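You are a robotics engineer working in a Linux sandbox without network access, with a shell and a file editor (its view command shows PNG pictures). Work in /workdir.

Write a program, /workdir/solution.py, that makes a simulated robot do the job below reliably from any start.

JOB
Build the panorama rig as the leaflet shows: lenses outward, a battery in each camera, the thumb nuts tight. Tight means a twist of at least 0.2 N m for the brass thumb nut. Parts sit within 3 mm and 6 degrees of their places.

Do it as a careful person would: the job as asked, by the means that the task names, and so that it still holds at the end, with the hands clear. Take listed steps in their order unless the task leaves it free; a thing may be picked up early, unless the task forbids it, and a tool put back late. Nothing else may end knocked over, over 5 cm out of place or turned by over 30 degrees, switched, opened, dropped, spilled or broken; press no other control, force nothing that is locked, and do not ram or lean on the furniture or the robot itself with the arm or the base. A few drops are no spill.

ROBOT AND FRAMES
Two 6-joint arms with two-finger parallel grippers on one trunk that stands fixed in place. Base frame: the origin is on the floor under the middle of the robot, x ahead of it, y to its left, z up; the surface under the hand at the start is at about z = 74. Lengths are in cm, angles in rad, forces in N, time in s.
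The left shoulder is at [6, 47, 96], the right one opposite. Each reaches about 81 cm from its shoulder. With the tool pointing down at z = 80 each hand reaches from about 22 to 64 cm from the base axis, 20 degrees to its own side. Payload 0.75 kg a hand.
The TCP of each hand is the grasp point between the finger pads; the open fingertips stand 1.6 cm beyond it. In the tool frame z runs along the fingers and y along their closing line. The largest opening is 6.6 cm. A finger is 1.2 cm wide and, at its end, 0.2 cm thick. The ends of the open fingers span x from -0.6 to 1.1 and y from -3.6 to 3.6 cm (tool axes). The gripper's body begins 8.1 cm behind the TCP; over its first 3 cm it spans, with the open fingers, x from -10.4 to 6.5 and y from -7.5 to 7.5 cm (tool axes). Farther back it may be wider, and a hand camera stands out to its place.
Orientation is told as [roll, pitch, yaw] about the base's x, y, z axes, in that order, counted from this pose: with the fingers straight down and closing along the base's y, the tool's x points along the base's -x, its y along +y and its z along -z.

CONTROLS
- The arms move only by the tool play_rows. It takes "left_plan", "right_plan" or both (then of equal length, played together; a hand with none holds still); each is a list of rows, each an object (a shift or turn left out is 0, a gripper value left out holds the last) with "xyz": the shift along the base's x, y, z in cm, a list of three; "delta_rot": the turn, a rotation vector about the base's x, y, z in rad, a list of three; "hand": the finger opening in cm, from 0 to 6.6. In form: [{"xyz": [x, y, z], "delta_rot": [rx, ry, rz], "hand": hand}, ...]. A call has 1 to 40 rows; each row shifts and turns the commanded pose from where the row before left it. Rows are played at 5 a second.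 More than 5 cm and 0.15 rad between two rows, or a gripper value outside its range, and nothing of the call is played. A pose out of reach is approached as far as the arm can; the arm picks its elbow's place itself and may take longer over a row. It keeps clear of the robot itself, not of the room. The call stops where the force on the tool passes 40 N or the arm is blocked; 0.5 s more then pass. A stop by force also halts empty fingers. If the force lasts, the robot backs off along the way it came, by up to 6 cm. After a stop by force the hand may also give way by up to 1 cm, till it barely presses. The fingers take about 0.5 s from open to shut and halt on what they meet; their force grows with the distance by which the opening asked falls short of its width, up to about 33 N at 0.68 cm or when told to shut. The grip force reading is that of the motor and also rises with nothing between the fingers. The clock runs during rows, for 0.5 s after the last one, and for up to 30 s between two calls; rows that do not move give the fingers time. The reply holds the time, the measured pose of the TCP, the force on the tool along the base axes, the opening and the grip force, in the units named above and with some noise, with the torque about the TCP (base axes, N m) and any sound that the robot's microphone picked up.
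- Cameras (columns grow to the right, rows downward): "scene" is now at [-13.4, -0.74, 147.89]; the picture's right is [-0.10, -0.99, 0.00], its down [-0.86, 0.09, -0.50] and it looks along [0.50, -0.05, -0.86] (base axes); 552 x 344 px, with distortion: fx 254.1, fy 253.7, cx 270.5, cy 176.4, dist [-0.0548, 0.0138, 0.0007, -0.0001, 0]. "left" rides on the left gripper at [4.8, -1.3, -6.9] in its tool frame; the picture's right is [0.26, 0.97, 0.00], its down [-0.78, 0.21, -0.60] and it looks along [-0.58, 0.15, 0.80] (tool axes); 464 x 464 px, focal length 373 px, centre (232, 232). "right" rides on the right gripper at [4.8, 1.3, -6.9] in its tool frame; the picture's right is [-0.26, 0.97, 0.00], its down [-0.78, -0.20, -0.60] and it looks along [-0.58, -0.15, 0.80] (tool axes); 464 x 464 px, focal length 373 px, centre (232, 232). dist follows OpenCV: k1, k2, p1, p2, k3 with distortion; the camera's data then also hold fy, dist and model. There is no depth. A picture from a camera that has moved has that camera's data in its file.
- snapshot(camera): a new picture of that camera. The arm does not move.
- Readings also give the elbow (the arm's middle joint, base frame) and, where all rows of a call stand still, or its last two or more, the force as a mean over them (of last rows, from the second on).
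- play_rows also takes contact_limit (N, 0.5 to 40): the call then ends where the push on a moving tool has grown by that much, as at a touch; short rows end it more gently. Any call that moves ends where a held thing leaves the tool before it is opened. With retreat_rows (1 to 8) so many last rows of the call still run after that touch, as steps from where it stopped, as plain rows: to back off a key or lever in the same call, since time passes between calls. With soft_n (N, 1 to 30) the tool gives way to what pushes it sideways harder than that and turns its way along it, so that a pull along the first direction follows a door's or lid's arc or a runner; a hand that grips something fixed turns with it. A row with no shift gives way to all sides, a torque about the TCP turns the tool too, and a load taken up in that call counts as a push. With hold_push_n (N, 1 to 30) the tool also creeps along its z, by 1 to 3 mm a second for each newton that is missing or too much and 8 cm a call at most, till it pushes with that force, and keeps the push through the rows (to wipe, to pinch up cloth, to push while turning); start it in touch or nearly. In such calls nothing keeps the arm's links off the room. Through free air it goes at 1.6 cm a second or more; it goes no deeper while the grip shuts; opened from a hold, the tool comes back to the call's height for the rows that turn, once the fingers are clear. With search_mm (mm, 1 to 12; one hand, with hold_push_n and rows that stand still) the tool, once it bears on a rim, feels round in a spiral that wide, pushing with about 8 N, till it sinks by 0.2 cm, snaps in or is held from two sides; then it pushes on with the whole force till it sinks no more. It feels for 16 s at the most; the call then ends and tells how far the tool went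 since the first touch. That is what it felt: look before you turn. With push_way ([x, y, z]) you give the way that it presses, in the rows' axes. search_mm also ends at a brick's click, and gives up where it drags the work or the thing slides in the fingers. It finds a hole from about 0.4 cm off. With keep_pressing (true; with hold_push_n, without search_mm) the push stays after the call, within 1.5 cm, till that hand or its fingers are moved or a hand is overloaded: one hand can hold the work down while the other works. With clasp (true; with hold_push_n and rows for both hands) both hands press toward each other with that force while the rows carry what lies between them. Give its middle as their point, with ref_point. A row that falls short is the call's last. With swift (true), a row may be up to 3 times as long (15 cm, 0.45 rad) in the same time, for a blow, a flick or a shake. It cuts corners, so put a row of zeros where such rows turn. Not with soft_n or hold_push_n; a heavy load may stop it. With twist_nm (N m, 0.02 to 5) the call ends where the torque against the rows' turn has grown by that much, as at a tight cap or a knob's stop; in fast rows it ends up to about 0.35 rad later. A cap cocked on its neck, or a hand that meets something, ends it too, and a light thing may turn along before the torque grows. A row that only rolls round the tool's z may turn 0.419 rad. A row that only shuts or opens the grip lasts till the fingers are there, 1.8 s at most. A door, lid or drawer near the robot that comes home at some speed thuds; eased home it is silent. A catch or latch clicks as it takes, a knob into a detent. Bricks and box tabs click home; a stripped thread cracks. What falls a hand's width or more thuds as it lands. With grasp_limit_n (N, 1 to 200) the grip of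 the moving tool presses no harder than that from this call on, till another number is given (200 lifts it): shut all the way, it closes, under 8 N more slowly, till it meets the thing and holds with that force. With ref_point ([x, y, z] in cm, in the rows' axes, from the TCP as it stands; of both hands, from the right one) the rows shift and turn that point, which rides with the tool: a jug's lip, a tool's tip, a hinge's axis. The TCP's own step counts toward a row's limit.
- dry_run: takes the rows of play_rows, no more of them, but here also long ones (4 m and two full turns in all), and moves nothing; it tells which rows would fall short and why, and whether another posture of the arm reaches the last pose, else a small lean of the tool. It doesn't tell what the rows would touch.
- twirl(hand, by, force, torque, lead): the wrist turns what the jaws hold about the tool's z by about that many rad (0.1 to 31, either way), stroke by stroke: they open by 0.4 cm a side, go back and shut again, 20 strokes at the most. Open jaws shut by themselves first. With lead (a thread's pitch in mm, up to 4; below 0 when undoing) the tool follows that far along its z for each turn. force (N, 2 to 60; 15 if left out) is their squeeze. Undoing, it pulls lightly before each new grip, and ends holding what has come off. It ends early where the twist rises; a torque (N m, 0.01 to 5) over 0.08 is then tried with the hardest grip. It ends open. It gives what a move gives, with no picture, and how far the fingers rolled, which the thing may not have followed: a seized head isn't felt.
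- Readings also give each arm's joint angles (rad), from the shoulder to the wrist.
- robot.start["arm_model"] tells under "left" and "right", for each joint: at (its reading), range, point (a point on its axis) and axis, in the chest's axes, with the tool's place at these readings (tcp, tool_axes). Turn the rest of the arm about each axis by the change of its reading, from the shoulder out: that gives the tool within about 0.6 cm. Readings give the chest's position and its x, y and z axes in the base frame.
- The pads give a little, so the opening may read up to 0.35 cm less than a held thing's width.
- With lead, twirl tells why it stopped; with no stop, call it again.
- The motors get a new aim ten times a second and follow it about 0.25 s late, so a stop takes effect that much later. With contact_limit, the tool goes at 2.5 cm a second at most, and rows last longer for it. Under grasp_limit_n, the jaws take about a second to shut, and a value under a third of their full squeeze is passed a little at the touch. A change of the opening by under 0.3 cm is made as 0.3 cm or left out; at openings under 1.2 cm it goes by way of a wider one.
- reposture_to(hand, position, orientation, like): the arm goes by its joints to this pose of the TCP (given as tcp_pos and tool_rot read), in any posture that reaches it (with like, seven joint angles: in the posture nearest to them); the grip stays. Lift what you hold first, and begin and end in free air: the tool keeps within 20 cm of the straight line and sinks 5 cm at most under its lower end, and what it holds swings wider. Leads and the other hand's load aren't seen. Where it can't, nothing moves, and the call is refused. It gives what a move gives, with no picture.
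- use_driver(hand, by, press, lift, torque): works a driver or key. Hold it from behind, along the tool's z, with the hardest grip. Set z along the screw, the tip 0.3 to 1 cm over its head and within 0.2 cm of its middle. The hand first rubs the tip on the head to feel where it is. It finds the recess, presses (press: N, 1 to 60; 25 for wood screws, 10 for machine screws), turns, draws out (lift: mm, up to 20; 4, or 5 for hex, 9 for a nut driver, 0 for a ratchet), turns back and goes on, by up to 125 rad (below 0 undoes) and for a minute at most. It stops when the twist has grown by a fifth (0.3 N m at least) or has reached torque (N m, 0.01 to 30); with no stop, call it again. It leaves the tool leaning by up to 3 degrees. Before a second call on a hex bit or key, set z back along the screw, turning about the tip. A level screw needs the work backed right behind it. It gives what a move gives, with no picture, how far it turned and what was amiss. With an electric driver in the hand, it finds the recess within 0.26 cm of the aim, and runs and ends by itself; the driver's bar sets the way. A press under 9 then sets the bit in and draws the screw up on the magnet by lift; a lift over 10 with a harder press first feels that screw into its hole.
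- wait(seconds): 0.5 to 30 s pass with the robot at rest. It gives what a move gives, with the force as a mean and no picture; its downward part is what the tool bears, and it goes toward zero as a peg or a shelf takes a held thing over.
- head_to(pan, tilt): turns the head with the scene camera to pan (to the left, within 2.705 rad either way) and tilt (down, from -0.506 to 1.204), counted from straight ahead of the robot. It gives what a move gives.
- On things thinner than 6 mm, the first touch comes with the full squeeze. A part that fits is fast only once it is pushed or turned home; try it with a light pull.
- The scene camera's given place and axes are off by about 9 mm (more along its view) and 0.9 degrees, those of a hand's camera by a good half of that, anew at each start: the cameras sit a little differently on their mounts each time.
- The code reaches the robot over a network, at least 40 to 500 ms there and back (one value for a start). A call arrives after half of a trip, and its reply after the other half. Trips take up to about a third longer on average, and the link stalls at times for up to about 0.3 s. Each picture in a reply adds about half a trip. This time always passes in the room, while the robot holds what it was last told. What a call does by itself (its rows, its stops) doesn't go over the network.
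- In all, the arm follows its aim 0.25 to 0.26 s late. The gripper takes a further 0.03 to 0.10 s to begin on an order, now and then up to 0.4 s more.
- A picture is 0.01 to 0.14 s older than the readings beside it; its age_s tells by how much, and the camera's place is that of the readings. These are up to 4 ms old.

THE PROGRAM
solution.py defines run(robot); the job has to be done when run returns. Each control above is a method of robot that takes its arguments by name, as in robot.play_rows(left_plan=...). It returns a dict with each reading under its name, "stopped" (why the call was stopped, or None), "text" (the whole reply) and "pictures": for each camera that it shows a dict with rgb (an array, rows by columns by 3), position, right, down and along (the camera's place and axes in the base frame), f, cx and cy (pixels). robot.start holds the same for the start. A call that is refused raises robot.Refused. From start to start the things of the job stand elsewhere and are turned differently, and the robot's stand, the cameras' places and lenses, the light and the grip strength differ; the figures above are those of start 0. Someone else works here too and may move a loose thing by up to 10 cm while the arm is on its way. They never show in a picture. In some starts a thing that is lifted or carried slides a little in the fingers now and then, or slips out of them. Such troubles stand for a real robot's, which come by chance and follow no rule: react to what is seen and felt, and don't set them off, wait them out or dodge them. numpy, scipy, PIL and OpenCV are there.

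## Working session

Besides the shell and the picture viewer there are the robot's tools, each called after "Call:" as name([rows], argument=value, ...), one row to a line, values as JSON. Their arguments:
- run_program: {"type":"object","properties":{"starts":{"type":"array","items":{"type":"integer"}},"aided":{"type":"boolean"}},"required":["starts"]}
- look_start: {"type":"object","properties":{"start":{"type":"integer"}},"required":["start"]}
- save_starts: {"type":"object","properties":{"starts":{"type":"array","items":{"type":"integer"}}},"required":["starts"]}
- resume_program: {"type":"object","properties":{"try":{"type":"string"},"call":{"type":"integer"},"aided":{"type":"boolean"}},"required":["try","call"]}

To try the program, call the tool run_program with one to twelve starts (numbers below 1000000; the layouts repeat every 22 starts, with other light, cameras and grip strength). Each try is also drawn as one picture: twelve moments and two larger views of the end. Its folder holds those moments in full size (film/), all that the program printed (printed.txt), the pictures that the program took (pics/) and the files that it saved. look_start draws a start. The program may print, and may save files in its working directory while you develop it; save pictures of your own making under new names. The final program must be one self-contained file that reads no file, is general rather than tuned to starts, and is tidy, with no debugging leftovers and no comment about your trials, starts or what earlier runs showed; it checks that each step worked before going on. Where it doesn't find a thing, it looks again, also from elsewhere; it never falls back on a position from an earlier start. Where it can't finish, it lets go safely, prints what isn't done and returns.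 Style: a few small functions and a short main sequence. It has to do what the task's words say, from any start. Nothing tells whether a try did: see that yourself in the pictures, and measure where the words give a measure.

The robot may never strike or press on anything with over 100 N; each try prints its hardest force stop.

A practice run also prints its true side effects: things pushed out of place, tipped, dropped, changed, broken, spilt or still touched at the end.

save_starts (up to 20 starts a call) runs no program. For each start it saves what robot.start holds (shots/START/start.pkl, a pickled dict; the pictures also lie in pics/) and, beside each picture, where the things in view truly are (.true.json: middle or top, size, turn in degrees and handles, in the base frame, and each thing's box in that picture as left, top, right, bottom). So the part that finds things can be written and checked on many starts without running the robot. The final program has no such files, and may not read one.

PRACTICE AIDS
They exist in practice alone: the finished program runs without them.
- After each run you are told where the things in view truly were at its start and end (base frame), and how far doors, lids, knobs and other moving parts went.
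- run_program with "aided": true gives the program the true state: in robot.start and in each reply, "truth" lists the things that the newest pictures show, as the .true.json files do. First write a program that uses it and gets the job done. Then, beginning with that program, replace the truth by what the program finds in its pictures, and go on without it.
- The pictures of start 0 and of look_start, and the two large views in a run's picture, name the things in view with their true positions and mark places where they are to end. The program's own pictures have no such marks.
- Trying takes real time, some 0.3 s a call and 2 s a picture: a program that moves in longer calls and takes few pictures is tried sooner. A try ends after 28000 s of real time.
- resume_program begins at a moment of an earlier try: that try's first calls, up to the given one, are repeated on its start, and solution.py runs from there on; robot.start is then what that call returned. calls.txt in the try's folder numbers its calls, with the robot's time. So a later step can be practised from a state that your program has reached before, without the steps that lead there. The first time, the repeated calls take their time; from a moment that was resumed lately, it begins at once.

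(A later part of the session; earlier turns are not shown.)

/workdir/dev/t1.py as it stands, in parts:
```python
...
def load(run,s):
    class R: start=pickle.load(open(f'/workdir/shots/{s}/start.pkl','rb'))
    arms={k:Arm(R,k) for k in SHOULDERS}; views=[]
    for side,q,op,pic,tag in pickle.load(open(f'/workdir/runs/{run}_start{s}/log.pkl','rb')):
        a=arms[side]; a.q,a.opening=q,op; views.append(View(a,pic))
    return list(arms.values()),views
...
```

```bash
cd /workdir && cat src/c_shapes.py src/d_arm.py
```

```text
# ---------------------------------------------------------------- the things of the job

POCKET_RADIUS, POST_RADIUS = 5.955, 7.8
FLOOR_OF_BASE, WALL_TOP, POST_TOP = 0.875, 2.05, 10.3
POCKETS = [turn(Z * k * PI / 3) @ shift(X * POCKET_RADIUS) for k in range(6)]
POSTS = [turn(Z * (1 + 4 * k) * PI / 6) @ shift(X * POST_RADIUS) for k in range(3)]
UPRIGHT, FLAT, SIDEWAYS, INVERTED = np.eye(4), turn(Y * PI / 2), turn(X * PI / 2), turn(X * PI)
HALF_TURNS = [np.eye(4)] + [turn(axis * PI) for axis in (X, Y, Z)]


class Shape:
    """A kind of thing: the colour mix in which it is bright, its edges, and the boxes that it fills."""

    def __init__(self, name, colour, edges, boxes, cores=(), gap=0.7):
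        self.name, self.colour, self.edges = name, colour, np.vstack(edges)
        self.solids = np.array([slab(*box) for box in boxes])
        self.cores = np.array([slab(*box) for box in cores]).reshape(-1, 6, 4)
        skins = []
        for centre, half, *yaw in boxes:
            axes = [np.linspace(-h, h, int(np.ceil(2 * h / gap)) + 1) for h in half]
            grid = np.stack(np.meshgrid(*axes), -1).reshape(-1, 3)
            skins.append(apply(level(*centre, *yaw), grid[(np.abs(grid) > np.array(half) - 1e-6).any(1)]))
        points = np.vstack(skins)
        self.points = points[np.unique((points * 2 / gap).round(), axis=0, return_index=True)[1]]
        self.size = np.linalg.norm(points, axis=1).max()


def round_boxes(z, radius, half, count=4):
    a = PI / count / 2
    return [((0, 0, z), (radius * np.cos(a), radius * np.sin(a), half), 2 * a * k) for k in range(count)]


def ring_boxes(count, centre, half, start=0.0):
    yaws = start + np.arange(count) * 2 * PI / count
    return [(apply(turn(Z * yaw), centre), half, yaw) for yaw in yaws]


def base_shape():
    walls = [((4.495, 0), (0.128, 1.872)), ((7.417, 0), (0.13, 1.872)),
             ((6.205, 2.512), (1.025, 0.13)), ((6.205, -2.512), (1.025, 0.13))]
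    tops = np.vstack([patch(np.r_[c, WALL_TOP], Z, np.r_[h, 0], gap=0.6) for c, h in walls])
    edges = [around(6, tops), disc(Z * FLOOR_OF_BASE, Z, 9.1, 90)]
    edges += [placed(post, rod(Z * 1.2, Z * 9.8, 0.28, 0.8, signed=0)) for post in POSTS]
    posts = ring_boxes(3, (POST_RADIUS, 0, POST_TOP / 2), (0.27, 0.27, POST_TOP / 2), PI / 6)
    boxes = round_boxes(FLOOR_OF_BASE / 2, 9.1, FLOOR_OF_BASE / 2, 6) + posts
    for c, h in walls:
        boxes += ring_boxes(6, (*c, 1.45), (*h, WALL_TOP - 1.45))
    return Shape('base', GREY, edges, boxes)


def camera_shape():
    """x is the way the lens looks, z the way the slot opens."""
    body, block, lens = (1.25, 2.3, 3.3), (0.3, 1.32, 1.32), np.array([1.545, 0.4, 1.55])
    edges = [box_edges(0 * Z, body, 0.38), box_edges(lens, block, 0.235, 0.4),
             patch(Z * 3.3, Z, np.array([0.607, 1.66, 0]), gap=0.3),
             disc(lens + X * 0.355, X, 1.16, 14, -1), disc(lens + X * 0.355, X, 0.93, 14)]
    return Shape('camera', (0, -0.5, -0.5), edges, [(0 * Z, body), (lens, block)],
                 [(0 * Z, (1.12, 2.17, 3.17)), (lens - X * 0.15, (0.35, 1.22, 1.22))])


def battery_shape():
    body = (0.55, 1.6, 1.7)
    labels = [patch(face * 0.55 - Z * 0.4, face, np.array([0, 1.33, 0.95]), -1, 0.4) for face in (X, -X)]
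    return Shape('battery', (-1, 1.5, -0.5), [box_edges(0 * Z, body, 0.14, 0.25)] + labels, [(0 * Z, body)], gap=0.6)


def tube_shape():
    edges = [rod(Z * -3.6, Z * 3.6, 0.7, 0.3, signed=0), disc(Z * 3.72, Z, 0.39, 16, -1),
             disc(Z * 3.72, Z, 0.69, 16)]
    return Shape('tube', GREY, edges, round_boxes(0, 0.7, 3.75), gap=0.5)


def plate_shape():
    top = Z * 0.48
    ring = np.vstack([disc(top, Z, 6.67, 66), disc(top, Z, 5.4, 54, -1)])
    ring = ring[np.cos(3 * np.arctan2(ring[:, 1], ring[:, 0])) < 0.87]
    eye = disc(top + X * POST_RADIUS, Z, 1.09, 14)
    arm = [eye[eye[:, 6] > -0.6], disc(top + X * POST_RADIUS, Z, 0.42, 8, -1)]
    arm += [mark(along(top + (1.7, 0.6 * s, 0), top + (5, 0.6 * s, 0), 0.5), Z, s * Y) for s in (1, -1)]
    boxes = (ring_boxes(12, (6.0, 0, 0.24), (0.6, 1.7, 0.24)) + ring_boxes(3, (3.5, 0, 0.24), (3.5, 0.6, 0.24))
             + ring_boxes(3, (POST_RADIUS, 0, 0.24), (1, 1, 0.24)) + round_boxes(1.43, 1.2, 1.43))
    return Shape('plate', (0, -1, 1), [ring, around(3, np.vstack(arm))], boxes, round_boxes(1.7, 1.3, 1.2, 2))


def nut_shape():
    """The origin is the middle of the knurled head; the collar is below it."""
    edges = [drum(0 * Z, 1.3, 0.49, 28, 0.05), rod(Z * -0.4, Z * 0.4, 1.3, 0.2), drum(Z * -0.75, 0.93, 0.25, 20)[40:],
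             disc(Z * 0.5, Z, 0.335, 14, -1), disc(-Z, -Z, 0.4, 14, -1)]
    return Shape('nut', (0, 1, -1), edges, round_boxes(0, 1.3, 0.5) + round_boxes(-0.75, 0.93, 0.25),
                 round_boxes(0, 1.24, 0.43), gap=0.5)


def holder_shape(name, half, height, slots=0):
    edges = [patch(Z * height, Z, np.r_[half, 0], gap=0.6)]
    edges += [patch(Z * height + Y * 3 * (k - (slots - 1) / 2), Z, np.array([1.74, 0.68, 0]), -1) for k in range(slots)]
    return Shape(name, GREY, edges, [(Z * height / 2, (*half, height / 2))])


GREY, MAT_HALF = (1 / 3,) * 3, np.array([16.5, 40])
BASE, CAMERA, BATTERY = base_shape(), camera_shape(), battery_shape()
TUBE, PLATE, NUT = tube_shape(), plate_shape(), nut_shape()
TRAY, STAND = holder_shape('tray', (2.5, 9.3), 1.6, 6), holder_shape('stand', (1.8, 7.5), 1.0)
MAT = Shape('mat', (1, 0, -1), [patch(0 * Z, Z, np.r_[MAT_HALF, 0], gap=1.5)], [(-Z * 0.4, (*MAT_HALF, 0.4))], gap=40)


class Thing:
    def __init__(self, shape, pose):
        self.shape, self.pose, self.fitted = shape, pose, False

    @property
    def at(self):
        return self.pose[:3, 3]

    def points(self):
        return apply(self.pose, self.shape.points)


# ---------------------------------------------------------------- the arms

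UPPER_ARM, FOREARM, HAND, BEND = 30.594, 30.0, 19.98, 0.1974
DOWN = turn(Y * PI)
SHOULDERS = {'left': np.array([6, 47.0, 96]), 'right': np.array([6, -47.0, 96])}
MOUNTS = {'left': step_pose([4.78, -1.27, -6.95, -0.5443, -0.4183, 1.263]),
          'right': step_pose([4.78, 1.27, -6.95, -0.448, -0.583, 1.7595])}
ERROR_SPREAD = np.array([0.4] * 3 + [0.008] * 3 + [0.02, 0.015, 0.015, 0.04, 0.04, 0.04] + [0.3] * 3 + [0.006] * 3)
FRICTION = np.array([0.005, 0.012, 0.010, 0.007, 0.005, 0.005])
WIDE = 6.6


def forward(q):
    """The tool's pose, from the shoulder, for waist, shoulder, elbow, forearm roll, wrist pitch and spin."""
    return (turn(Z * q[0]) @ turn(Y * (q[1] + BEND)) @ shift(Z * UPPER_ARM) @ turn(Y * (q[2] - BEND))
            @ shift(Z * FOREARM) @ turn(Z * q[3]) @ turn(Y * q[4]) @ turn(Z * q[5]) @ shift(Z * HAND))


def backward(T):
    """The joints for tool poses (one or many) counted from the shoulder."""
    x, y, z = np.moveaxis(T[..., :3, 3] - HAND * T[..., :3, 2], -1, 0)
    waist = np.arctan2(y, x)
    elbow = np.arccos(np.clip((x * x + y * y + z * z - UPPER_ARM ** 2 - FOREARM ** 2) / (2 * UPPER_ARM * FOREARM), -1, 1))
    rise = np.arctan2(np.hypot(x, y), z) - np.arctan2(FOREARM * np.sin(elbow), UPPER_ARM + FOREARM * np.cos(elbow))
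    c, s, cp, sp = np.cos(waist), np.sin(waist), np.cos(rise + elbow), np.sin(rise + elbow)
    forearm = np.stack([c * cp, s * cp, -sp, -s, c, 0 * c, c * sp, s * sp, cp], -1).reshape(*np.shape(c), 3, 3)
    M = forearm @ T[..., :3, :3]
    return np.stack([waist, rise - BEND, elbow + BEND, np.arctan2(M[..., 1, 2], M[..., 0, 2]),
                     np.arccos(np.clip(M[..., 2, 2], -1, 1)), np.arctan2(M[..., 2, 1], -M[..., 2, 0])], -1)


def within_limits(q, slack=0.0):
    low, high = [-1.9, -1.5, 0.58, -2.2, 0.22, -2.92], [1.9, 1.12, 2.6, 2.2, 2.08, 2.92]
    return ((q > np.add(low, slack)) & (q < np.subtract(high, slack))).all(-1)


def fingers(opening):
    """The two tapering fingers as solids in the tool's frame."""
    one = np.array([[0, 0, 1, -1.55], [0, 0, -1, -7.3], [0, -1, 0, opening / 2], [0, 1, 0.46, -0.913 - opening / 2],
                    [-1, 0, 0.35, -0.643], [1, 0, 0.314, -1.337]])
    one /= np.linalg.norm(one[:, :3], axis=1, keepdims=True)
    return np.array([one, one * [1, -1, 1, 1]])


class Arm:
    """One arm. Its true pose is the read one with 18 errors: of its foot, its joints and its camera's mount."""

    def __init__(self, robot, side):
        self.robot, self.side, self.shoulder = robot, side, SHOULDERS[side]
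        self.correct(np.zeros(18))
        self.read(robot.start)
        self.aim, self.asked = self.q.copy(), self.opening
        self.leads = np.array([-FRICTION, FRICTION])

    def correct(self, errors):
        self.errors, self.root = errors, shift(self.shoulder) @ step_pose(errors[:6])
        self.mount = step_pose(errors[12:]) @ MOUNTS[self.side]

    def read(self, reply):
        roll, pitch, yaw = reply[self.side + '_tool_rot']
        place = np.array(reply[self.side + '_tcp_pos']) - self.shoulder
        self.q = backward(shift(place) @ turn(Z * yaw) @ turn(Y * pitch) @ turn(X * roll) @ DOWN)
        self.opening, self.reply = reply[self.side + '_opening'], reply

    def tool_at(self, q):
        return self.root @ forward(q + self.errors[6:12])

    def joints_for(self, T):
        return backward(inv(self.root) @ T) - self.errors[6:12]

    def reaches(self, T, slack=0.0):
        return within_limits(self.joints_for(T), slack)

    @property
    def tool(self):
        return self.tool_at(self.q)

    def play(self, aims, opening=None, rest=1, **options):
        """Takes the joints' aims through the given ones, one a row."""
        poses = [forward(q) for q in [self.aim, *aims]]
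        rows = [{'xyz': (b - a)[:3, 3].tolist(), 'delta_rot': rotvec(b @ inv(a)).tolist()}
                for a, b in zip(poses, poses[1:])] + [{} for _ in range(rest)]
        if opening is not None:
            rows[0]['hand'] = self.asked = float(np.clip(opening, 0, WIDE))
        for k in range(0, len(rows), 40):
            self.read(self.robot.play_rows(**{self.side + '_plan': rows[k:k + 40]}, **options))
            if self.reply['stopped']:
                self.aim = self.q + self.leads.mean(0)
                return False
        self.aim = np.array([self.aim, *aims][-1])
        return True

    def follow(self, path, pace=3.0, learn=True, **options):
        """Moves through joint readings. Each joint is aimed beyond its goal by what its friction and sag take."""
        q, lead, ways, aims = self.q, self.aim - self.q, np.zeros(6), [self.aim]
        for goal in path:
            going = np.abs(goal - q) > 3e-4
            ways = np.where(going, np.sign(goal - q), ways)
            lead = np.where(going, self.leads[(ways > 0) * 1, range(6)], lead)
            q = np.where(going, goal, q)
            change, gap = q + lead - aims[-1], pose_step(inv(forward(aims[-1])) @ forward(q + lead))
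            count = max(1, np.abs(change[1:]).sum() / 0.4, norm(gap[:3]) / pace, norm(gap[3:]) / 0.11)
            aims += list(np.linspace(aims[-1], q + lead, int(np.ceil(count)) + 1)[1:])
        start = self.q
        if not self.play(aims[1:], **options):
            return False
        if learn:
            self.learn_leads(ways, self.q - start)
        return True

    def learn_leads(self, ways, travel):
        far = np.abs(travel).max() > 0.06
        for joint in np.flatnonzero(ways):
            way, k = ways[joint], int(ways[joint] > 0)
            surprise = self.aim[joint] - self.q[joint] - self.leads[k, joint]
            if not far and way * travel[joint] < 3e-4:
                surprise += way * 7e-4
            self.leads[k, joint] += surprise
            self.leads[1 - k, joint] += surprise * far

    def line(self, goal, pace=2.0, start=None, **options):
        start = self.tool if start is None else start
        gap = pose_step(inv(start) @ goal)
        count = int(np.ceil(max(norm(gap[:3]) / pace, norm(gap[3:]) / 0.09, 1)))
        path = [self.joints_for(start @ step_pose(gap * k / count)) for k in range(1, count + 1)]
        return self.follow(path, **options)

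    def arc(self, start, goal, height):
        """Joints on the way between two postures; the shoulder lifts the tool to `height` at least."""
        ends = self.tool_at(start), self.tool_at(goal)
        count = int(max(np.abs(goal - start).max() / 0.25, norm((ends[1] - ends[0])[:3, 3]) / 2.5)) + 2
        path = np.linspace(start, goal, count)
        for q, z in zip(path, np.linspace(ends[0][2, 3], ends[1][2, 3], count)):
            for _ in range(2):
                at = self.tool_at(q)[:3, 3]
                q[1] -= max(max(height, z) - at[2], 0) / norm((at - self.shoulder)[:2])
        return [*path, goal]

    def settle(self, goal, point=0 * Z, within=0.1, tries=7):
        """Brings a point that rides on the tool to where it is with the tool at `goal`."""
        for attempt in range(tries + 1):
            error = apply(goal, point) - apply(self.tool, point)
            aligned = norm(rotvec(inv(self.tool) @ goal)) < 0.006 + 0.08 * within
            if (aligned and norm(error * [1, 1, 0.5]) < within) or attempt == tries:
                return norm(error * [1, 1, 0.5]) < 2 * within
            q = self.joints_for(goal)
            if aligned:
                effect = [apply(self.tool_at(self.q + 1e-4 * d), point) - apply(self.tool, point) for d in np.eye(6)[:3]]
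                q = self.q + np.r_[np.linalg.solve(np.transpose(effect), error * 1e-4), 0, 0, 0]
            if not self.follow([q]):
                return False

    def jaws(self, opening, **options):
        return self.play([], opening, rest=2, **options)

    def snap(self):
        return View(self, self.robot.snapshot(camera=self.side)['pictures'][self.side])

    def viewpoint(self, target, span, spin, lean=0.0, sway=0.0, lowest=91.0):
        """A tool pose from which the camera sees `target` between the fingers; it leans out as far as it must."""
        sight = unit(self.mount[:3, 2] - 0.14 * self.mount[:3, 1])
        heading = shift(target) @ turn(Z * np.arctan2(*(target - self.shoulder)[1::-1]))
        for more in np.arange(0, 1.0, 0.08):
            T = heading @ turn(-Y * (lean + more)) @ turn(X * sway) @ turn(Z * spin) @ DOWN @ shift(-self.mount[:3, 3])
            T = T @ shift(-sight * max(span, (T[2, 3] - lowest) / min(T[2, :3] @ sight, -0.01)))
            if self.reaches(T, 0.05):
                return T
        return None
```

```bash
cd /workdir && cat src/e_vision.py src/f_world.py
```

```text
# ---------------------------------------------------------------- seeing

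class View:
    """A picture of a hand camera, with the arm's readings."""

    def __init__(self, arm, picture):
        self.arm, self.q, self.opening = arm, arm.q, arm.opening
        self.rgb, self.f = picture['rgb'], picture['f']
        self.centre = np.array([picture['cx'], picture['cy']]) - 0.5
        self.light = np.percentile(self.rgb[:300:4, ::4].reshape(-1, 3).mean(1), 70)
        self.channels = {}
        self.locate()

    def locate(self):
        self.tool = self.arm.tool_at(self.q)
        self.pose = self.tool @ self.arm.mount
        self.eye, self.fingers = self.pose[:3, 3], moved(self.tool, fingers(self.opening))

    def channel(self, colour):
        if colour not in self.channels:
            self.channels[colour] = cv2.GaussianBlur(self.rgb @ np.float32(np.divide(colour, self.light)), (0, 0), 0.7)
        return self.channels[colour]

    def project(self, points):
        local = apply(inv(self.pose), points)
        return local[..., :2] / np.maximum(local[..., 2:], 0.1) * self.f + self.centre, local[..., 2]

    def holds(self, pixels, border=4):
        return ((pixels > border) & (pixels < np.array(self.rgb.shape[1::-1]) - 1 - border)).all(-1)


def sample(image, pixels):
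    flat = pixels.reshape(-1, pixels.shape[-2], 2).astype(np.float32)
    return cv2.remap(image, flat, None, cv2.INTER_LINEAR, borderMode=cv2.BORDER_REPLICATE).reshape(pixels.shape[:-1])


def screens(view, at, size, others):
    """The solids that may stand between the camera and a thing."""
    solids, way = [view.fingers - [0, 0, 0, 0.12]], at - view.eye
    for other in others:
        part = np.clip((other.at - view.eye) @ way / (way @ way), 0, 1)
        if norm(view.eye + part * way - other.at) < other.shape.size + size:
            solids.append(moved(other.pose, other.shape.solids))
    return np.vstack(solids)


def showing(view, shape, pose, solids):
    """The edge samples that should show: places, dark sides, pixels, depths and whether their sign is known."""
    eye, edges = apply(inv(pose), view.eye), shape.edges
    side = cross(edges[:, 3:6], unit(edges[:, :3] - eye))
    keep = ((side * edges[:, 6:9]).sum(1) >= 0) & ((side * edges[:, 9:12]).sum(1) >= 0) & ((side * side).sum(1) > 0.07)
    edges, side = edges[keep], unit(side[keep])
    points = edges[:, :3] + side * edges[:, 12:13]
    pixels, depth = view.project(apply(pose, points))
    keep = view.holds(pixels) & (depth > 1)
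    keep[keep] = ~hidden(eye, points[keep], np.vstack([shape.cores, solids @ pose]))
    return points[keep], side[keep], pixels[keep], depth[keep], edges[keep, 13] > 0


def nearest_step(image, pixels, normals, signed, reach):
    """How far along each normal the picture turns dark, and by how much."""
    steps = np.arange(-reach - 1, reach + 1.01, 0.5)
    line = pixels[:, None] + steps[:, None] * normals[:, None]
    beside = (normals[:, ::-1] * [1, -1])[:, None]
    profile = sample(image, np.array([line - beside, line, line + beside])).mean(0)
    slope = profile[:, :-2] - profile[:, 2:]
    slope = np.where(signed[:, None], slope, np.abs(slope))
    before, here, after = slope[:, :-2], slope[:, 1:-1], slope[:, 2:]
    merit = np.sqrt(np.maximum(here, 0)) * ((here >= before) & (here > after)) * np.exp(-(steps[2:-2] / reach) ** 2)
    best = np.arange(len(pixels)), merit.argmax(1)
    fine = 0.25 * (before - after)[best] / np.minimum((before - 2 * here + after)[best], -1e-6)
    return steps[2:-2][best[1]] + np.clip(fine, -0.25, 0.25), here[best] * (merit[best] > 0)


def measure(view, shape, pose, solids, reach):
    """For each edge sample: how its pixel moves with the pose, how far off it is, and how clear."""
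    points, side, pixels, depth, signed = showing(view, shape, pose, solids)
    if len(points) == 0:
        return np.zeros((0, 8))
    normals = (side @ (inv(view.pose) @ pose)[:3, :3].T)[:, :2]
    offset, contrast = nearest_step(view.channel(shape.colour), pixels, unit(normals), signed, reach)
    gain = side * (view.f / depth / np.linalg.norm(normals, axis=1))[:, None]
    return np.c_[gain, cross(points, gain), offset, np.clip((contrast - 0.008) / 0.03, 0, 1)]


class Fit:
    """A shape's pose fitted to the edges in some views; `spread` says how far the guess may be off (cm, rad)."""

    def __init__(self, shape, guess, views, others=(), reaches=(8, 5, 3, 2), spread=(1.0, 0.3)):
        self.shape, self.pose = shape, guess
        views = [v for v in views if v.holds(v.project(guess[:3, 3])[0], -shape.size * 15)]
        solids = [screens(v, guess[:3, 3], shape.size, others) for v in views]
        prior = np.diag(np.resize(np.repeat(spread, 6 // len(spread)), 6) ** -2.0) * 2
        for reach in reaches:
            rows = np.vstack([np.zeros((0, 8))] + [measure(v, shape, self.pose, s, reach) for v, s in zip(views, solids)])
            J, offset, clear = rows[:, :6], rows[:, 6], rows[:, 7]
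            drift, x = pose_step(inv(guess) @ self.pose), np.zeros(6)
            for _ in range(4):
                weighted = J.T * (clear / (1 + ((offset - J @ x) / (0.3 * reach)) ** 2))
                x = np.linalg.solve(weighted @ J + prior, weighted @ offset - prior @ drift)
            self.pose = self.pose @ step_pose(x)
        self.information, self.count = weighted @ J, len(rows)
        self.hits = (clear * np.exp(-0.5 * ((offset - J @ x) / 1.2) ** 2)).sum()
        self.support = self.hits / (self.count + 5)
        self.merit = self.hits - 0.45 * self.count


def nudge(view, shape, guess, others=(), reach=24, yaws=(0,)):
    """The guess, turned and shifted across the picture to where its edges meet the most contrast."""
    image = cv2.GaussianBlur(view.channel(shape.colour), (0, 0), 1.4)
    slopes = [cv2.Sobel(image, cv2.CV_32F, *d) / 8 for d in ((1, 0), (0, 1))]
    moves = np.mgrid[-reach:reach + 1:2, -reach:reach + 1:2].reshape(2, -1).T
    solids, best = screens(view, guess[:3, 3], shape.size, others), (-1, guess)
    for yaw in yaws:
        pose = guess @ turn(Z * yaw)
        _, side, pixels, _, signed = showing(view, shape, pose, solids)
        if len(pixels) < 10:
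            continue
        few = slice(None, None, 1 + len(pixels) // 200)
        normals, spots = unit((side[few] @ (inv(view.pose) @ pose)[:3, :3].T)[:, :2]), pixels[few] + moves[:, None]
        fall = -sample(slopes[0], spots) * normals[:, 0] - sample(slopes[1], spots) * normals[:, 1]
        score = np.tanh(np.where(signed[few], fall, np.abs(fall) / 2) / 0.02).mean(1)
        move = np.r_[moves[score.argmax()], 0] * view.project(pose[:3, 3])[1] / view.f
        best = max(best, (score.max(), shift(view.pose[:3, :3] @ move) @ pose), key=lambda b: b[0])
    return best[1]


CELL, CORNER, CELLS = 0.25, np.array([18.0, -70.0]), (280, 520)


def mosaic(views, colour, z):
    """The views laid over each other as seen from above at height z: the mean slopes along x and y."""
    total, count = np.zeros((2, *CELLS), np.float32), np.zeros(CELLS, np.float32)
    cells = np.array([[0, CELL, CORNER[0]], [CELL, 0, CORNER[1]], [0, 0, z], [0, 0, 1]])
    for view in views:
        lens = np.array([[view.f, 0, view.centre[0]], [0, view.f, view.centre[1]], [0, 0, 1]])
        warp = lens @ (inv(view.pose) @ cells)[:3]
        flat, free = (cv2.warpPerspective(image, warp, CELLS[::-1], flags=cv2.INTER_LINEAR | cv2.WARP_INVERSE_MAP)
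                      for image in (cv2.blur(view.channel(colour), (3, 3)), open_part(view)))
        depth = warp[2, 0] * np.arange(CELLS[1]) + warp[2, 1] * np.arange(CELLS[0])[:, None] + warp[2, 2]
        weight = cv2.erode(free, np.ones((3, 3))) * np.clip((60 - depth) / 25, 0, 1) * (depth > 5)
        slopes = np.array([cv2.Sobel(flat, cv2.CV_32F, *d) for d in ((0, 1), (1, 0))]) / 8
        total += slopes * (weight / (np.hypot(*slopes) + 0.04))
        count += weight
    return total / (count + 0.5)


def open_part(view):
    """1 where the fingers leave the picture free."""
    free = np.ones(view.rgb.shape[:2], np.float32)
    for s in (1, -1):
        corners = [(x, s * (view.opening / 2 + y), z) for xs, ys, z in (((-0.5, 1.3), (-0.3, 0.6), 1.9), ((-2, 2.5), (-0.3, 2.8), -3))
                   for x in xs for y in ys]
        cv2.fillConvexPoly(free, cv2.convexHull(np.int32(view.project(apply(view.tool, corners))[0])), 0)
    return free


def hunt(views, shape, rest, z, top, yaws, count):
    """The likeliest poses of a shape that rests with its origin at height z, from its edges `top` above that."""
    edges = placed(rest, shape.edges)
    side = cross(edges[:, 3:6], -Z)
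    keep = (((side * edges[:, 6:9]).sum(1) >= -1e-6) & ((side * edges[:, 9:12]).sum(1) >= -1e-6)
            & (np.abs(edges[:, 5]) < 0.1) & (np.abs(edges[:, 2] - top) < 0.45))
    points, side = (edges[:, :3] + side * edges[:, 12:13])[keep], side[keep]
    slopes = [cv2.GaussianBlur(s, (0, 0), 0.8) for s in mosaic(views, shape.colour, z + top)]
    radius, scores = int(np.linalg.norm(points[:, :2], axis=1).max() / CELL) + 2, []
    for yaw in yaws:
        R, kernels = turn(Z * yaw), np.zeros((2, 2 * radius + 1, 2 * radius + 1), np.float32)
        cells = tuple((apply(R, points)[:, :2] / CELL).round().astype(int).T + radius)
        for axis in range(2):
            np.add.at(kernels[axis], cells, -apply(R, side)[:, axis] / len(points))
        scores.append(sum(cv2.filter2D(s, -1, k, borderType=cv2.BORDER_CONSTANT) for s, k in zip(slopes, kernels)))
    best, which = np.max(scores, 0), np.argmax(scores, 0)
    peaks = np.argwhere(best == cv2.dilate(best, np.ones((11, 11))))
    peaks = peaks[np.argsort(-best[tuple(peaks.T)])[:count]]
    return [(best[i, j], level(*(CORNER + CELL * np.array([i, j])), z, yaws[which[i, j]]) @ rest) for i, j in peaks]


# ---------------------------------------------------------------- what stands where

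QUARTERS = [turn(X * k * PI / 2) for k in range(4)]
# for each kind: how many there are, the least support of a fit, the turns that look alike from above, and the ways
# it may rest (attitude, height of its origin, height of its telling edges above that, yaws to try)
HALF_CIRCLE = np.arange(0, PI, PI / 15)
LOOSE = {
    PLATE: (1, 0.5, [UPRIGHT], [(UPRIGHT, 0.3, 0.48, np.arange(0, 2 * PI / 3, 0.07))]),
    CAMERA: (6, 0.5, HALF_TURNS, [(UPRIGHT, 3.5, 3.1, HALF_CIRCLE), (FLAT, 1.3, 0.9, HALF_CIRCLE),
                                  (SIDEWAYS, 2.3, 1.9, HALF_CIRCLE)]),
    BATTERY: (6, 0.5, QUARTERS, [(UPRIGHT, 1.9, 1.55, HALF_CIRCLE), (FLAT, 0.5, 0.45, HALF_CIRCLE)]),
    NUT: (3, 0.5, [UPRIGHT, INVERTED], [(UPRIGHT, 1.0, 0.45, [0])]),
}


def sight_base(view, guess, others=(), reach=0, yaws=(0,)):
    """The base as this view alone shows it: its pose in the camera, and the weights of that pose's errors."""
    if not view.holds(view.project(guess[:3, 3])[0], 20):
        return None
    fit = Fit(BASE, nudge(view, BASE, guess, others, reach, yaws) if reach else guess, [view], others, (6, 4, 3, 2, 2))
    if fit.support < 0.55 or fit.hits < 90:
        return None
    tool = inv(fit.pose) @ view.tool
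    lever = np.block([[tool[:3, :3], cross(tool[:3, 3], tool[:3, :3].T).T], [np.zeros((3, 3)), tool[:3, :3]]])
    spread = lever @ np.diag(np.repeat([0.012, 0.0008], 3) ** 2) @ lever.T + 0.5 * np.linalg.inv(fit.information)
    return view, inv(view.pose) @ fit.pose, np.linalg.cholesky(np.linalg.inv(spread)).T


def calibrate(arms, stops):
    """Finds both arms' errors from sightings of the base at each place where it stood. Returns those places."""
    def residuals(x):
        for k, arm in enumerate(arms):
            arm.correct(x[18 * k:18 * k + 18] * ERROR_SPREAD)
        places = [level(px, py, MAT_TOP, yaw) for px, py, yaw in x[36:].reshape(-1, 3)]
        return np.concatenate([x[:36]] + [
            weights @ pose_step(inv(view.arm.tool_at(view.q) @ view.arm.mount @ seen) @ place)
            for place, sightings in zip(places, stops) for view, seen, weights in sightings])

    firsts = [sightings[0][0].pose @ sightings[0][1] for sightings in stops]
    x = np.concatenate([arm.errors / ERROR_SPREAD for arm in arms] + [[*T[:2, 3], yaw_of(T)] for T in firsts])
    result = least_squares(residuals, x, loss='soft_l1', f_scale=2.5, max_nfev=14, ftol=1e-3)
    residuals(result.x)
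    return [level(px, py, MAT_TOP, yaw) for px, py, yaw in result.x[36:].reshape(-1, 3)]


def spot_base(views):
    """A first pose of the base, from the single view that shows it best."""
    finds = [(*hunt([view], BASE, UPRIGHT, MAT_TOP, FLOOR_OF_BASE, [0], 1)[0], view) for view in views]
    for _, guess, view in sorted(finds, key=lambda find: -find[0])[:5]:
        sighting = sight_base(view, guess, (), 8, np.arange(0, 2 * PI / 3, 0.05))
        if sighting:
            pose = view.pose @ sighting[1]
            return level(*pose[:2, 3], MAT_TOP, yaw_of(pose))
    return None


def find_fixture(shape, views, z, top, yaws, others=()):
    fits = [Fit(shape, guess, views, others, spread=(1, 1, 0.05, 0.01, 0.01, 0.1))
            for _, guess in hunt(views, shape, UPRIGHT, z, top, yaws, 4)]
    return max(fits, key=lambda fit: fit.merit)


def nearest_views(views, at, count=7):
    seeing = [v for v in views if v.holds(v.project(at)[0], 15) and v.project(at)[1] > 3
              and not hidden(v.eye, at[None], v.fingers)[0]]
    return sorted(seeing, key=lambda v: norm(v.eye - at))[:count]


def identify(shape, guess, views, others):
    """The best fit among the turns of the guess that look alike."""
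    views = nearest_views(views, guess[:3, 3])
    rough = Fit(shape, guess, views, others, (12, 8, 5))
    if rough.support < 0.3:
        return rough
    return max((Fit(shape, rough.pose @ twin, views, others, (6, 4, 3, 2)) for twin in LOOSE[shape][2]),
               key=lambda fit: fit.merit)


def find_loose(shape, views, others, wanted):
    """Up to so many things of a kind that are not among the others."""
    _, least, _, rests = LOOSE[shape]
    known = sum(thing.shape is shape for thing in others)
    guesses = sorted((find for rest, z, top, yaws in rests
                      for find in hunt(views, shape, rest, TABLE + 0.4 + z, top, yaws, known + wanted + 3)),
                     key=lambda find: -find[0])
    found = []
    for _, guess in guesses:
        taken = others + [Thing(shape, fit.pose) for fit in found if fit.support > 0.72]
        if all(distance(guess[None, :3, 3], moved(t.pose, t.shape.solids)) > 0 for t in taken if t.shape is shape):
            found.append(identify(shape, guess, views, taken))
    things = []
    for fit in sorted(found, key=lambda fit: -fit.support):
        thing = Thing(shape, fit.pose)
        free = all(distance(thing.points(), moved(t.pose, t.shape.solids)) > -0.4
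                   for t in things + others if norm(t.at - thing.at) < 12)
        print('   ',shape.name,fit.pose[:3,3],round(fit.support,2),fit.count,free) #DEV
        if fit.support > least and free and thing.points()[:, 2].min() > TABLE - 1:
            things.append(thing)
    return things[:wanted]
```

```bash
cd /workdir && cat dev/x1.py dev/t1.py dev/t2.py dev/build.py dev/mont.py dev/z.py; cat dev/x2.py
```

```text
import pickle
SURVEY={'left':[(36,34),(60,36),(62,12),(38,10)],'right':[(36,-46),(60,-48),(58,-20),(36,-16)]}
def run(robot):
    arms={s:Arm(robot,s) for s in SHOULDERS}; views=[]
    homes={s:level(30,38*np.sign(a.shoulder[1]),100)@DOWN for s,a in arms.items()}
    for s,a in arms.items():
        a.follow([a.joints_for(homes[s])],opening=WIDE)
    log=[]
    for s,a in arms.items():
        spins=[-1.9,0,1.9]
        for xy in SURVEY[s]:
            for spin in spins:
                T=a.viewpoint(np.r_[xy,76],32,spin)
                a.follow(a.arc(a.q,a.joints_for(T),0)[1:]); pic=robot.snapshot(camera=s)['pictures'][s]; log.append((s,a.q,a.opening,pic,'survey'))
                print(s,xy,spin,T[:3,3].round(1),(a.tool-T)[:3,3].round(2),(a.leads.mean(0)*1e3).round(1),a.reply['stopped'],a.reply['time'])
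            spins=spins[::-1]
        c=np.array([52,-6,76.])
        for span,spin,lean,sway in [(22,-2.5,.6,0),(26,-1.5,0,.35),(24,-1.5,.3,-.3),(28,0,-.2,0),(24,1.5,.3,.3),(26,1.5,0,-.35),(22,2.5,.6,0)]:
            T=a.viewpoint(c,span,spin,lean,sway)
            if T is None: print('none'); continue
            a.follow(a.arc(a.q,a.joints_for(T),0)[1:]); pic=robot.snapshot(camera=s)['pictures'][s]; log.append((s,a.q,a.opening,pic,'base'))
            print(s,spin,T[:3,3].round(1),(a.tool-T)[:3,3].round(2),a.reply['stopped'],a.reply['time'])
        a.follow([a.joints_for(homes[s])])
    pickle.dump(log,open('log.pkl','wb'))
    print('\n'*25)
import sys; sys.path.insert(0,'/workdir/dev')
import build,pickle,time,json
exec(build.source())
from mont import mont
np.set_printoptions(precision=2,suppress=True,linewidth=200)
def draw(v,things,sc=1):
    im=cv2.resize(v.rgb[...,::-1],None,fx=sc,fy=sc)
    for t in things:
        _,_,u,_,_=showing(v,t.shape,t.pose,screens(v,t.at,t.shape.size,[o for o in things if o is not t and o.shape is not MAT]))
        for p in u: cv2.circle(im,tuple((((p+.5)*sc-.5)*8).round().astype(int)),6,(0,0,255),-1,cv2.LINE_AA,3)
    return im
def load(run,s):
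    class R: start=pickle.load(open(f'/workdir/shots/{s}/start.pkl','rb'))
    arms={k:Arm(R,k) for k in SHOULDERS}; views=[]
    for side,q,op,pic,tag in pickle.load(open(f'/workdir/runs/{run}_start{s}/log.pkl','rb')):
        a=arms[side]; a.q,a.opening=q,op; views.append(View(a,pic))
    return list(arms.values()),views
def tic(m,t=[time.process_time()]): print('  [%s %.1fs]'%(m,time.process_time()-t[0])); t[0]=time.process_time()
if __name__=='__main__':
  cv2.setNumThreads(1)
  for s in sys.argv[2:]:
    arms,views=load(sys.argv[1],s); tic('load')
    B=spot_base(views); print(B[:3,3],np.degrees(yaw_of(B))); tic('spot')
    for reach,yaws in((40,np.linspace(-.12,.12,7)),(0,0)):
        S=[x for v in views if (x:=sight_base(v,B,(),reach,yaws))]; tic('sight')
        B,=calibrate(arms,[S]); [v.locate() for v in views]; tic('cal')
        print(len(S),sum(x[0].arm is arms[0] for x in S),B[:3,3],np.degrees(yaw_of(B)),np.array([norm(w@pose_step(inv(v.pose@T)@B)) for v,T,w in S]).round(1))
    things=[Thing(BASE,B)]
    for sh,z,top in((MAT,MAT_TOP,0),(TRAY,MAT_TOP,1.6),(STAND,MAT_TOP,1.)):
        f=find_fixture(sh,views,z,top,np.linspace(-.14,.14,15),things[:1]); print(sh.name,f.pose[:3,3],np.degrees(yaw_of(f.pose)).round(1),round(f.support,2)); things.append(Thing(sh,f.pose)); tic(sh.name)
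    print('rel',[apply(inv(things[1].pose),t.at) for t in things[2:]])
    for sh in LOOSE:
        things+=find_loose(sh,views,[t for t in things if t.shape is not MAT],LOOSE[sh][0]); tic(sh.name)
    tr=json.load(open(f'/workdir/shots/{s}/pics/000_scene.true.json'))['things']
    for t in things[4:]:
        P=t.points(); c=apply(t.pose,(t.shape.points.min(0)+t.shape.points.max(0))/2); m=min(tr,key=lambda x:norm(x['centre']-c))
        print(t.shape.name,c,'tilt %.0f'%np.degrees(np.arccos(t.pose[2,2])),'yaw %.0f'%np.degrees(yaw_of(t.pose@turn(Z*PI/2))),'low %.2f'%P[:,2].min(),'|',m['name'][-6:],c-m['centre'],m['tilt'],m['yaw'])
    mont([draw(v,things) for v in views[:12]],f'/workdir/view/s{s}.png',4,.8)
from t1 import *
import os
def ready(run,s):
    arms,views=load(run,s); f=f'/workdir/dev/cal_{run}_{s}.pkl'
    if not os.path.exists(f):
        B=spot_base(views)
        for reach,yaws in((40,np.linspace(-.12,.12,7)),(0,0)):
            S=[x for v in views if (x:=sight_base(v,B,(),reach,yaws))]
            B,=calibrate(arms,[S]); [v.locate() for v in views]
        pickle.dump((B,[a.errors for a in arms]),open(f,'wb'))
    B,E=pickle.load(open(f,'rb'))
    for a,e in zip(arms,E): a.correct(e)
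    [v.locate() for v in views]
    return arms,views,B
if __name__=='__main__':
    arms,views,B=ready('009',0)
    mont([v.rgb[...,::-1].copy() for v in views[:12]],'view/a.png',6,.5)
    ims=[]
    for z in (81.2,76.5):
        tot=np.zeros(CELLS+(3,));cnt=np.zeros(CELLS)
        cells=np.array([[0,CELL,CORNER[0]],[CELL,0,CORNER[1]],[0,0,z],[0,0,1]])
        for view in views:
            lens=np.array([[view.f,0,view.centre[0]],[0,view.f,view.centre[1]],[0,0,1]]); warp=lens@(inv(view.pose)@cells)[:3]
            flat,free=(cv2.warpPerspective(image,warp,CELLS[::-1],flags=cv2.INTER_LINEAR|cv2.WARP_INVERSE_MAP) for image in((view.rgb/view.light).astype(np.float32),open_part(view)))
            depth=warp[2,0]*np.arange(CELLS[1])+warp[2,1]*np.arange(CELLS[0])[:,None]+warp[2,2]
            w=free*np.clip((60-depth)/25,0,1)*(depth>5); tot+=flat*w[...,None]; cnt+=w
        ims+=[np.clip(tot/(cnt[...,None]+1e-3)*180,0,255).astype(np.uint8)[::-1,::-1,::-1].copy(),cv2.applyColorMap(np.clip(cnt*25,0,255).astype(np.uint8)[::-1,::-1].copy(),cv2.COLORMAP_JET)]
    mont(ims,'view/b.png',2,1.33); mont(['view/a.png','view/b.png'],'view/c.png',1,1,label=False)
    im=cv2.imread('view/c.png'); cv2.imwrite('view/c.png',np.vstack([cv2.imread('view/a.png')[:,:1384],cv2.imread('view/b.png')[:,:1384]]))
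import sys,glob
def source(): return ''.join(open(f).read() for f in sorted(glob.glob('/workdir/src/*.py')))
if __name__=='__main__':
    s=source()+''.join(open(f).read() for f in sys.argv[1:])
    compile(s,'solution.py','exec'); open('/workdir/solution.py','w').write(s); print(len(s.splitlines()),'lines')
import sys,cv2,numpy as np
def mont(files,out,cols=3,scale=1.0,crop=None,label=True):
    ims=[]
    for f in files:
        im=cv2.imread(f) if isinstance(f,str) else f
        if crop: im=im[crop[1]:crop[3],crop[0]:crop[2]]
        im=cv2.resize(im,None,fx=scale,fy=scale,interpolation=cv2.INTER_CUBIC)
        if label and isinstance(f,str): cv2.putText(im,f[-28:],(3,14),0,0.45,(0,255,255),1)
        ims.append(im)
    h=max(i.shape[0] for i in ims); w=max(i.shape[1] for i in ims)
    rows=(len(ims)+cols-1)//cols
    M=np.zeros((rows*h,cols*w,3),np.uint8)
    for k,i in enumerate(ims): M[k//cols*h:k//cols*h+i.shape[0],k%cols*w:k%cols*w+i.shape[1]]=i
    cv2.imwrite(out,M)
if __name__=='__main__':
    mont(sys.argv[4:],sys.argv[1],int(sys.argv[2]),float(sys.argv[3]))
import sys,cv2,numpy as np
sys.path.insert(0,'dev')
from mont import mont
def crop(f,x,y,r,sc,gam=0.6):
    im=cv2.imread(f); im=cv2.copyMakeBorder(im,200,200,200,200,0)[y+200-r:y+200+r,x+200-r:x+200+r]
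    im=cv2.resize(im,None,fx=sc,fy=sc,interpolation=cv2.INTER_CUBIC)
    return (255*(im/255.)**gam).astype(np.uint8)
if __name__=='__main__':
    d='runs/007_start0/pics/'
    mont([crop(d+'009_right.png',243,178,80,3),crop(d+'019_right.png',240,165,80,3),crop(d+'039_right.png',245,180,80,3),crop(d+'034_right.png',200,150,80,3),crop(d+'129_left.png',235,180,80,3),crop(d+'124_left.png',240,165,80,3)],'view/a.png',3,1)

import pickle
def run(robot):
    a=Arm(robot,'right'); log=[]; rng=np.random.default_rng(1); out=open('log.txt','w')
    def note(tag): log.append((tag,a.aim.copy(),a.q.copy(),a.reply['time'],a.reply['right_ft_force']))
    note('start')
    r=robot.reposture_to(hand='right',position=[35,-38,100],orientation=[0,0,0]); a.read(r); print(r['text'],file=out)
    a.aim=backward(shift(np.array([35,-38,100])-a.shoulder)@DOWN); note('repost')
    def raw(q,tag):
        n=int(np.ceil(max(1,np.abs(q-a.aim)[1:].sum()/0.3,norm((forward(q)-forward(a.aim))[:3,3])/3,norm(rotvec(forward(q)@inv(forward(a.aim))))/.1)))
        a.play(list(np.linspace(a.aim,q,n+1)[1:])); note(tag)
    poses=[level(x,y,z)@turn(-Y*l)@turn(X*s)@turn(Z*sp)@DOWN for x,y,z,l,s,sp in[(35,-38,100,0,0,0),(48,-30,92,0,0,1.5),(58,-30,92,0,0,-1.5),(40,-3,92,0,0,0),(30,-40,90,0,0,2),(60,-20,92,.6,0,0),(45,-35,92,0,.6,1),(45,-35,92,-.5,0,0)]]
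    for T in poses:
        q=a.joints_for(T)
        if not within_limits(q): print('no',file=out); continue
        raw(q,'big'); a.play([],rest=5); note('big+')
        for s in(1,-1,1):
            raw(q-s*np.array([.04,.04,-.06,.06,.06,.06]),'away'); raw(q,'in%+d'%s); a.play([],rest=5); note('in+%+d'%s)
    print(a.reply['text'],file=out)
    print(robot.dry_run(right_plan=[{'xyz':[60,0,0]}])['text'],file=out)
    pickle.dump(log,open('log.pkl','wb'))
```

View /workdir/start0/pics/000_scene.png

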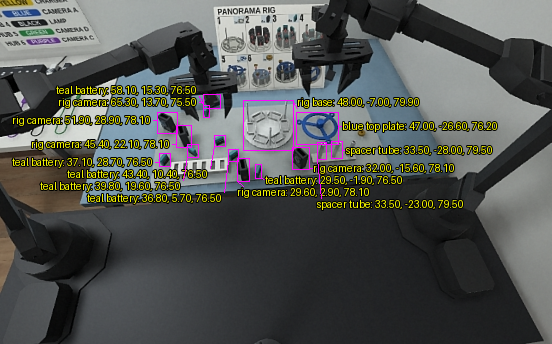

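```bash
cd /workdir && ls view | head -50; cat dev/lay.py; cat runs/010_start0/log.txt | head -60; python3 -c "
import json
for t in json.load(open('shots/0/pics/000_scene.true.json'))['things']: print(t)
"
```

```text
a.png
b.png
c.png
d.png
e.png
f.png
s0.png
import json,sys,pickle
for s in range(20):
    t=json.load(open(f'shots/{s}/pics/000_scene.true.json'))['things']
    print('==',s, len(t))
    for k in ['rig base','rig camera','teal battery','blue top plate','spacer tube']:
        print('  ',k[:12],' '.join('(%.0f,%.0f,%.1f y%.0f t%.0f)'%(*x['centre'],x['yaw'],x['tilt']) for x in t if x['name']==k))
    print('  ',[ (x['name'],x['centre'],x['size']) for x in t if x['name'] not in ['rig base','rig camera','teal battery','blue top plate','spacer tube']])
time: 1.4
left_tcp_pos: [33.93, 9.73, 99.2]
left_tool_rot: [0.019, 0.014, -0.003]
left_ft_force: [1.0, -2.0, 1.1]
left_torque: [-0.03, 0.05, 0.01]
left_opening: 6.61
left_grip_force: 0.0
left_joint angles: [0.929, 0.4, 0.0, 1.244, 0.0, 1.524, 0.923]
left_elbow: [16.3, 33.3, 121.29]
right_tcp_pos: [34.98, -37.88, 99.39]
right_tool_rot: [-0.005, 0.023, 0.002]
right_ft_force: [7.0, 3.3, 1.1]
right_torque: [-0.05, 0.1, -0.1]
right_opening: 6.61
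right_grip_force: 0.0
right_joint angles: [0.304, -0.14, 0.0, 1.951, 0.002, 1.354, 0.3]
right_elbow: [7.71, -46.5, 126.51]
chest position: [-0.01, -0.0, 95.99]
chest axes: [[1.0, 0.0, 0.0], [0.0, 1.0, 0.0], [0.0, 0.0, 1.0]]
head pan, tilt: [-0.101, 1.042]
time: 137.2
left_tcp_pos: [33.91, 9.75, 99.2]
left_tool_rot: [0.021, 0.014, -0.004]
left_ft_force: [-0.3, 0.9, -0.4]
left_mean force: [0.24, 0.05, 0.1]
left_torque: [-0.01, 0.02, -0.02]
left_opening: 6.61
left_grip_force: 0.1
left_joint angles: [0.929, 0.398, 0.0, 1.246, -0.002, 1.524, 0.923]
left_elbow: [16.3, 33.3, 121.29]
right_tcp_pos: [44.65, -35.14, 91.42]
right_tool_rot: [-0.005, 0.52, 0.002]
right_ft_force: [-5.2, -2.3, 0.6]
right_mean force: [-6.4, -2.11, 0.62]
right_torque: [-0.05, 0.1, 0.12]
right_opening: 6.61
right_grip_force: 0.1
right_joint angles: [0.243, 0.581, 0.0, 1.297, 0.115, 1.772, 0.232]
right_elbow: [26.8, -41.9, 117.81]
right joints allow a turn about the tool's z of: [2.793, -3.142]
chest position: [-0.01, -0.0, 95.99]
chest axes: [[1.0, 0.0, 0.0], [0.0, 1.0, 0.0], [0.0, 0.0, 1.0]]
head pan, tilt: [-0.101, 1.042]
right hand would fall short: row 1 (row 1: joint 5 at its end (1 is at the shoulder); short by 51.0 cm and 0.0 rad; no clear posture reaches the last pose from here)
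{'name': 'rig base', 'centre': [48.0, -7.0, 79.9], 'size': [18.2, 18.2, 10.3], 'yaw': -90.0, 'tilt': 0, 'foot_top_z': [74.8, 85.1], 'box': [243, 100, 293, 150]}
{'name': 'rig camera', 'centre': [45.4, 22.1, 78.1], 'size': [4.6, 3.1, 6.6], 'yaw': 17.0, 'tilt': 0, 'foot_top_z': [74.8, 81.4], 'box': [176, 125, 191, 147]}
{'name': 'teal battery', 'centre': [43.4, 10.4, 76.5], 'size': [3.2, 1.1, 3.4], 'yaw': 116.0, 'tilt': 0, 'foot_top_z': [74.8, 78.2], 'box': [214, 135, 225, 146]}
{'name': 'rig camera', 'centre': [60.5, 22.6, 78.1], 'size': [4.6, 3.1, 6.6], 'yaw': -173.0, 'tilt': 0, 'foot_top_z': [74.8, 81.4]}
{'name': 'teal battery', 'centre': [37.1, 28.7, 76.5], 'size': [3.2, 1.1, 3.4], 'yaw': 150.0, 'tilt': 0, 'foot_top_z': [74.8, 78.2], 'box': [159, 153, 170, 166]}
{'name': 'rig camera', 'centre': [32.0, -15.6, 78.1], 'size': [4.6, 3.1, 6.6], 'yaw': -147.0, 'tilt': 0, 'foot_top_z': [74.8, 81.4], 'box': [292, 147, 309, 169]}
{'name': 'teal battery', 'centre': [39.8, 19.6, 76.5], 'size': [3.2, 1.1, 3.4], 'yaw': 48.0, 'tilt': 0, 'foot_top_z': [74.8, 78.2], 'box': [187, 144, 198, 157]}
{'name': 'rig camera', 'centre': [51.9, 28.9, 78.1], 'size': [4.6, 3.1, 6.6], 'yaw': -124.0, 'tilt': 0, 'foot_top_z': [74.8, 81.4], 'box': [157, 112, 177, 133]}
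{'name': 'teal battery', 'centre': [29.5, -1.9, 76.5], 'size': [3.2, 1.1, 3.4], 'yaw': 156.0, 'tilt': 0, 'foot_top_z': [74.8, 78.2], 'box': [255, 164, 261, 178]}
{'name': 'rig camera', 'centre': [65.3, 13.7, 75.5], 'size': [4.6, 3.1, 6.6], 'yaw': 113.0, 'tilt': 80, 'foot_top_z': [73.4, 77.6], 'box': [203, 94, 220, 108]}
{'name': 'teal battery', 'centre': [58.1, 15.3, 76.5], 'size': [3.2, 1.1, 3.4], 'yaw': 169.0, 'tilt': 0, 'foot_top_z': [74.8, 78.2], 'box': [203, 105, 209, 117]}
{'name': 'rig camera', 'centre': [29.6, 2.9, 78.1], 'size': [4.6, 3.1, 6.6], 'yaw': -173.0, 'tilt': 0, 'foot_top_z': [74.8, 81.4], 'box': [237, 158, 249, 181]}
{'name': 'teal battery', 'centre': [36.8, 5.7, 76.5], 'size': [3.2, 1.1, 3.4], 'yaw': 126.0, 'tilt': 0, 'foot_top_z': [74.8, 78.2], 'box': [228, 149, 238, 161]}
{'name': 'blue top plate', 'centre': [47.0, -26.6, 76.2], 'size': [15.6, 15.6, 2.8], 'yaw': -78.0, 'tilt': 0, 'foot_top_z': [74.8, 77.5], 'box': [296, 112, 338, 144]}
{'name': 'spacer tube', 'centre': [33.5, -23.0, 79.5], 'size': [1.4, 1.4, 7.5], 'yaw': -90.0, 'tilt': 0, 'foot_top_z': [75.8, 83.3], 'box': [317, 142, 326, 159]}
{'name': 'spacer tube', 'centre': [33.5, -28.0, 79.5], 'size': [1.4, 1.4, 7.5], 'yaw': -90.0, 'tilt': 0, 'foot_top_z': [75.8, 83.3], 'box': [331, 141, 342, 158]}
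```

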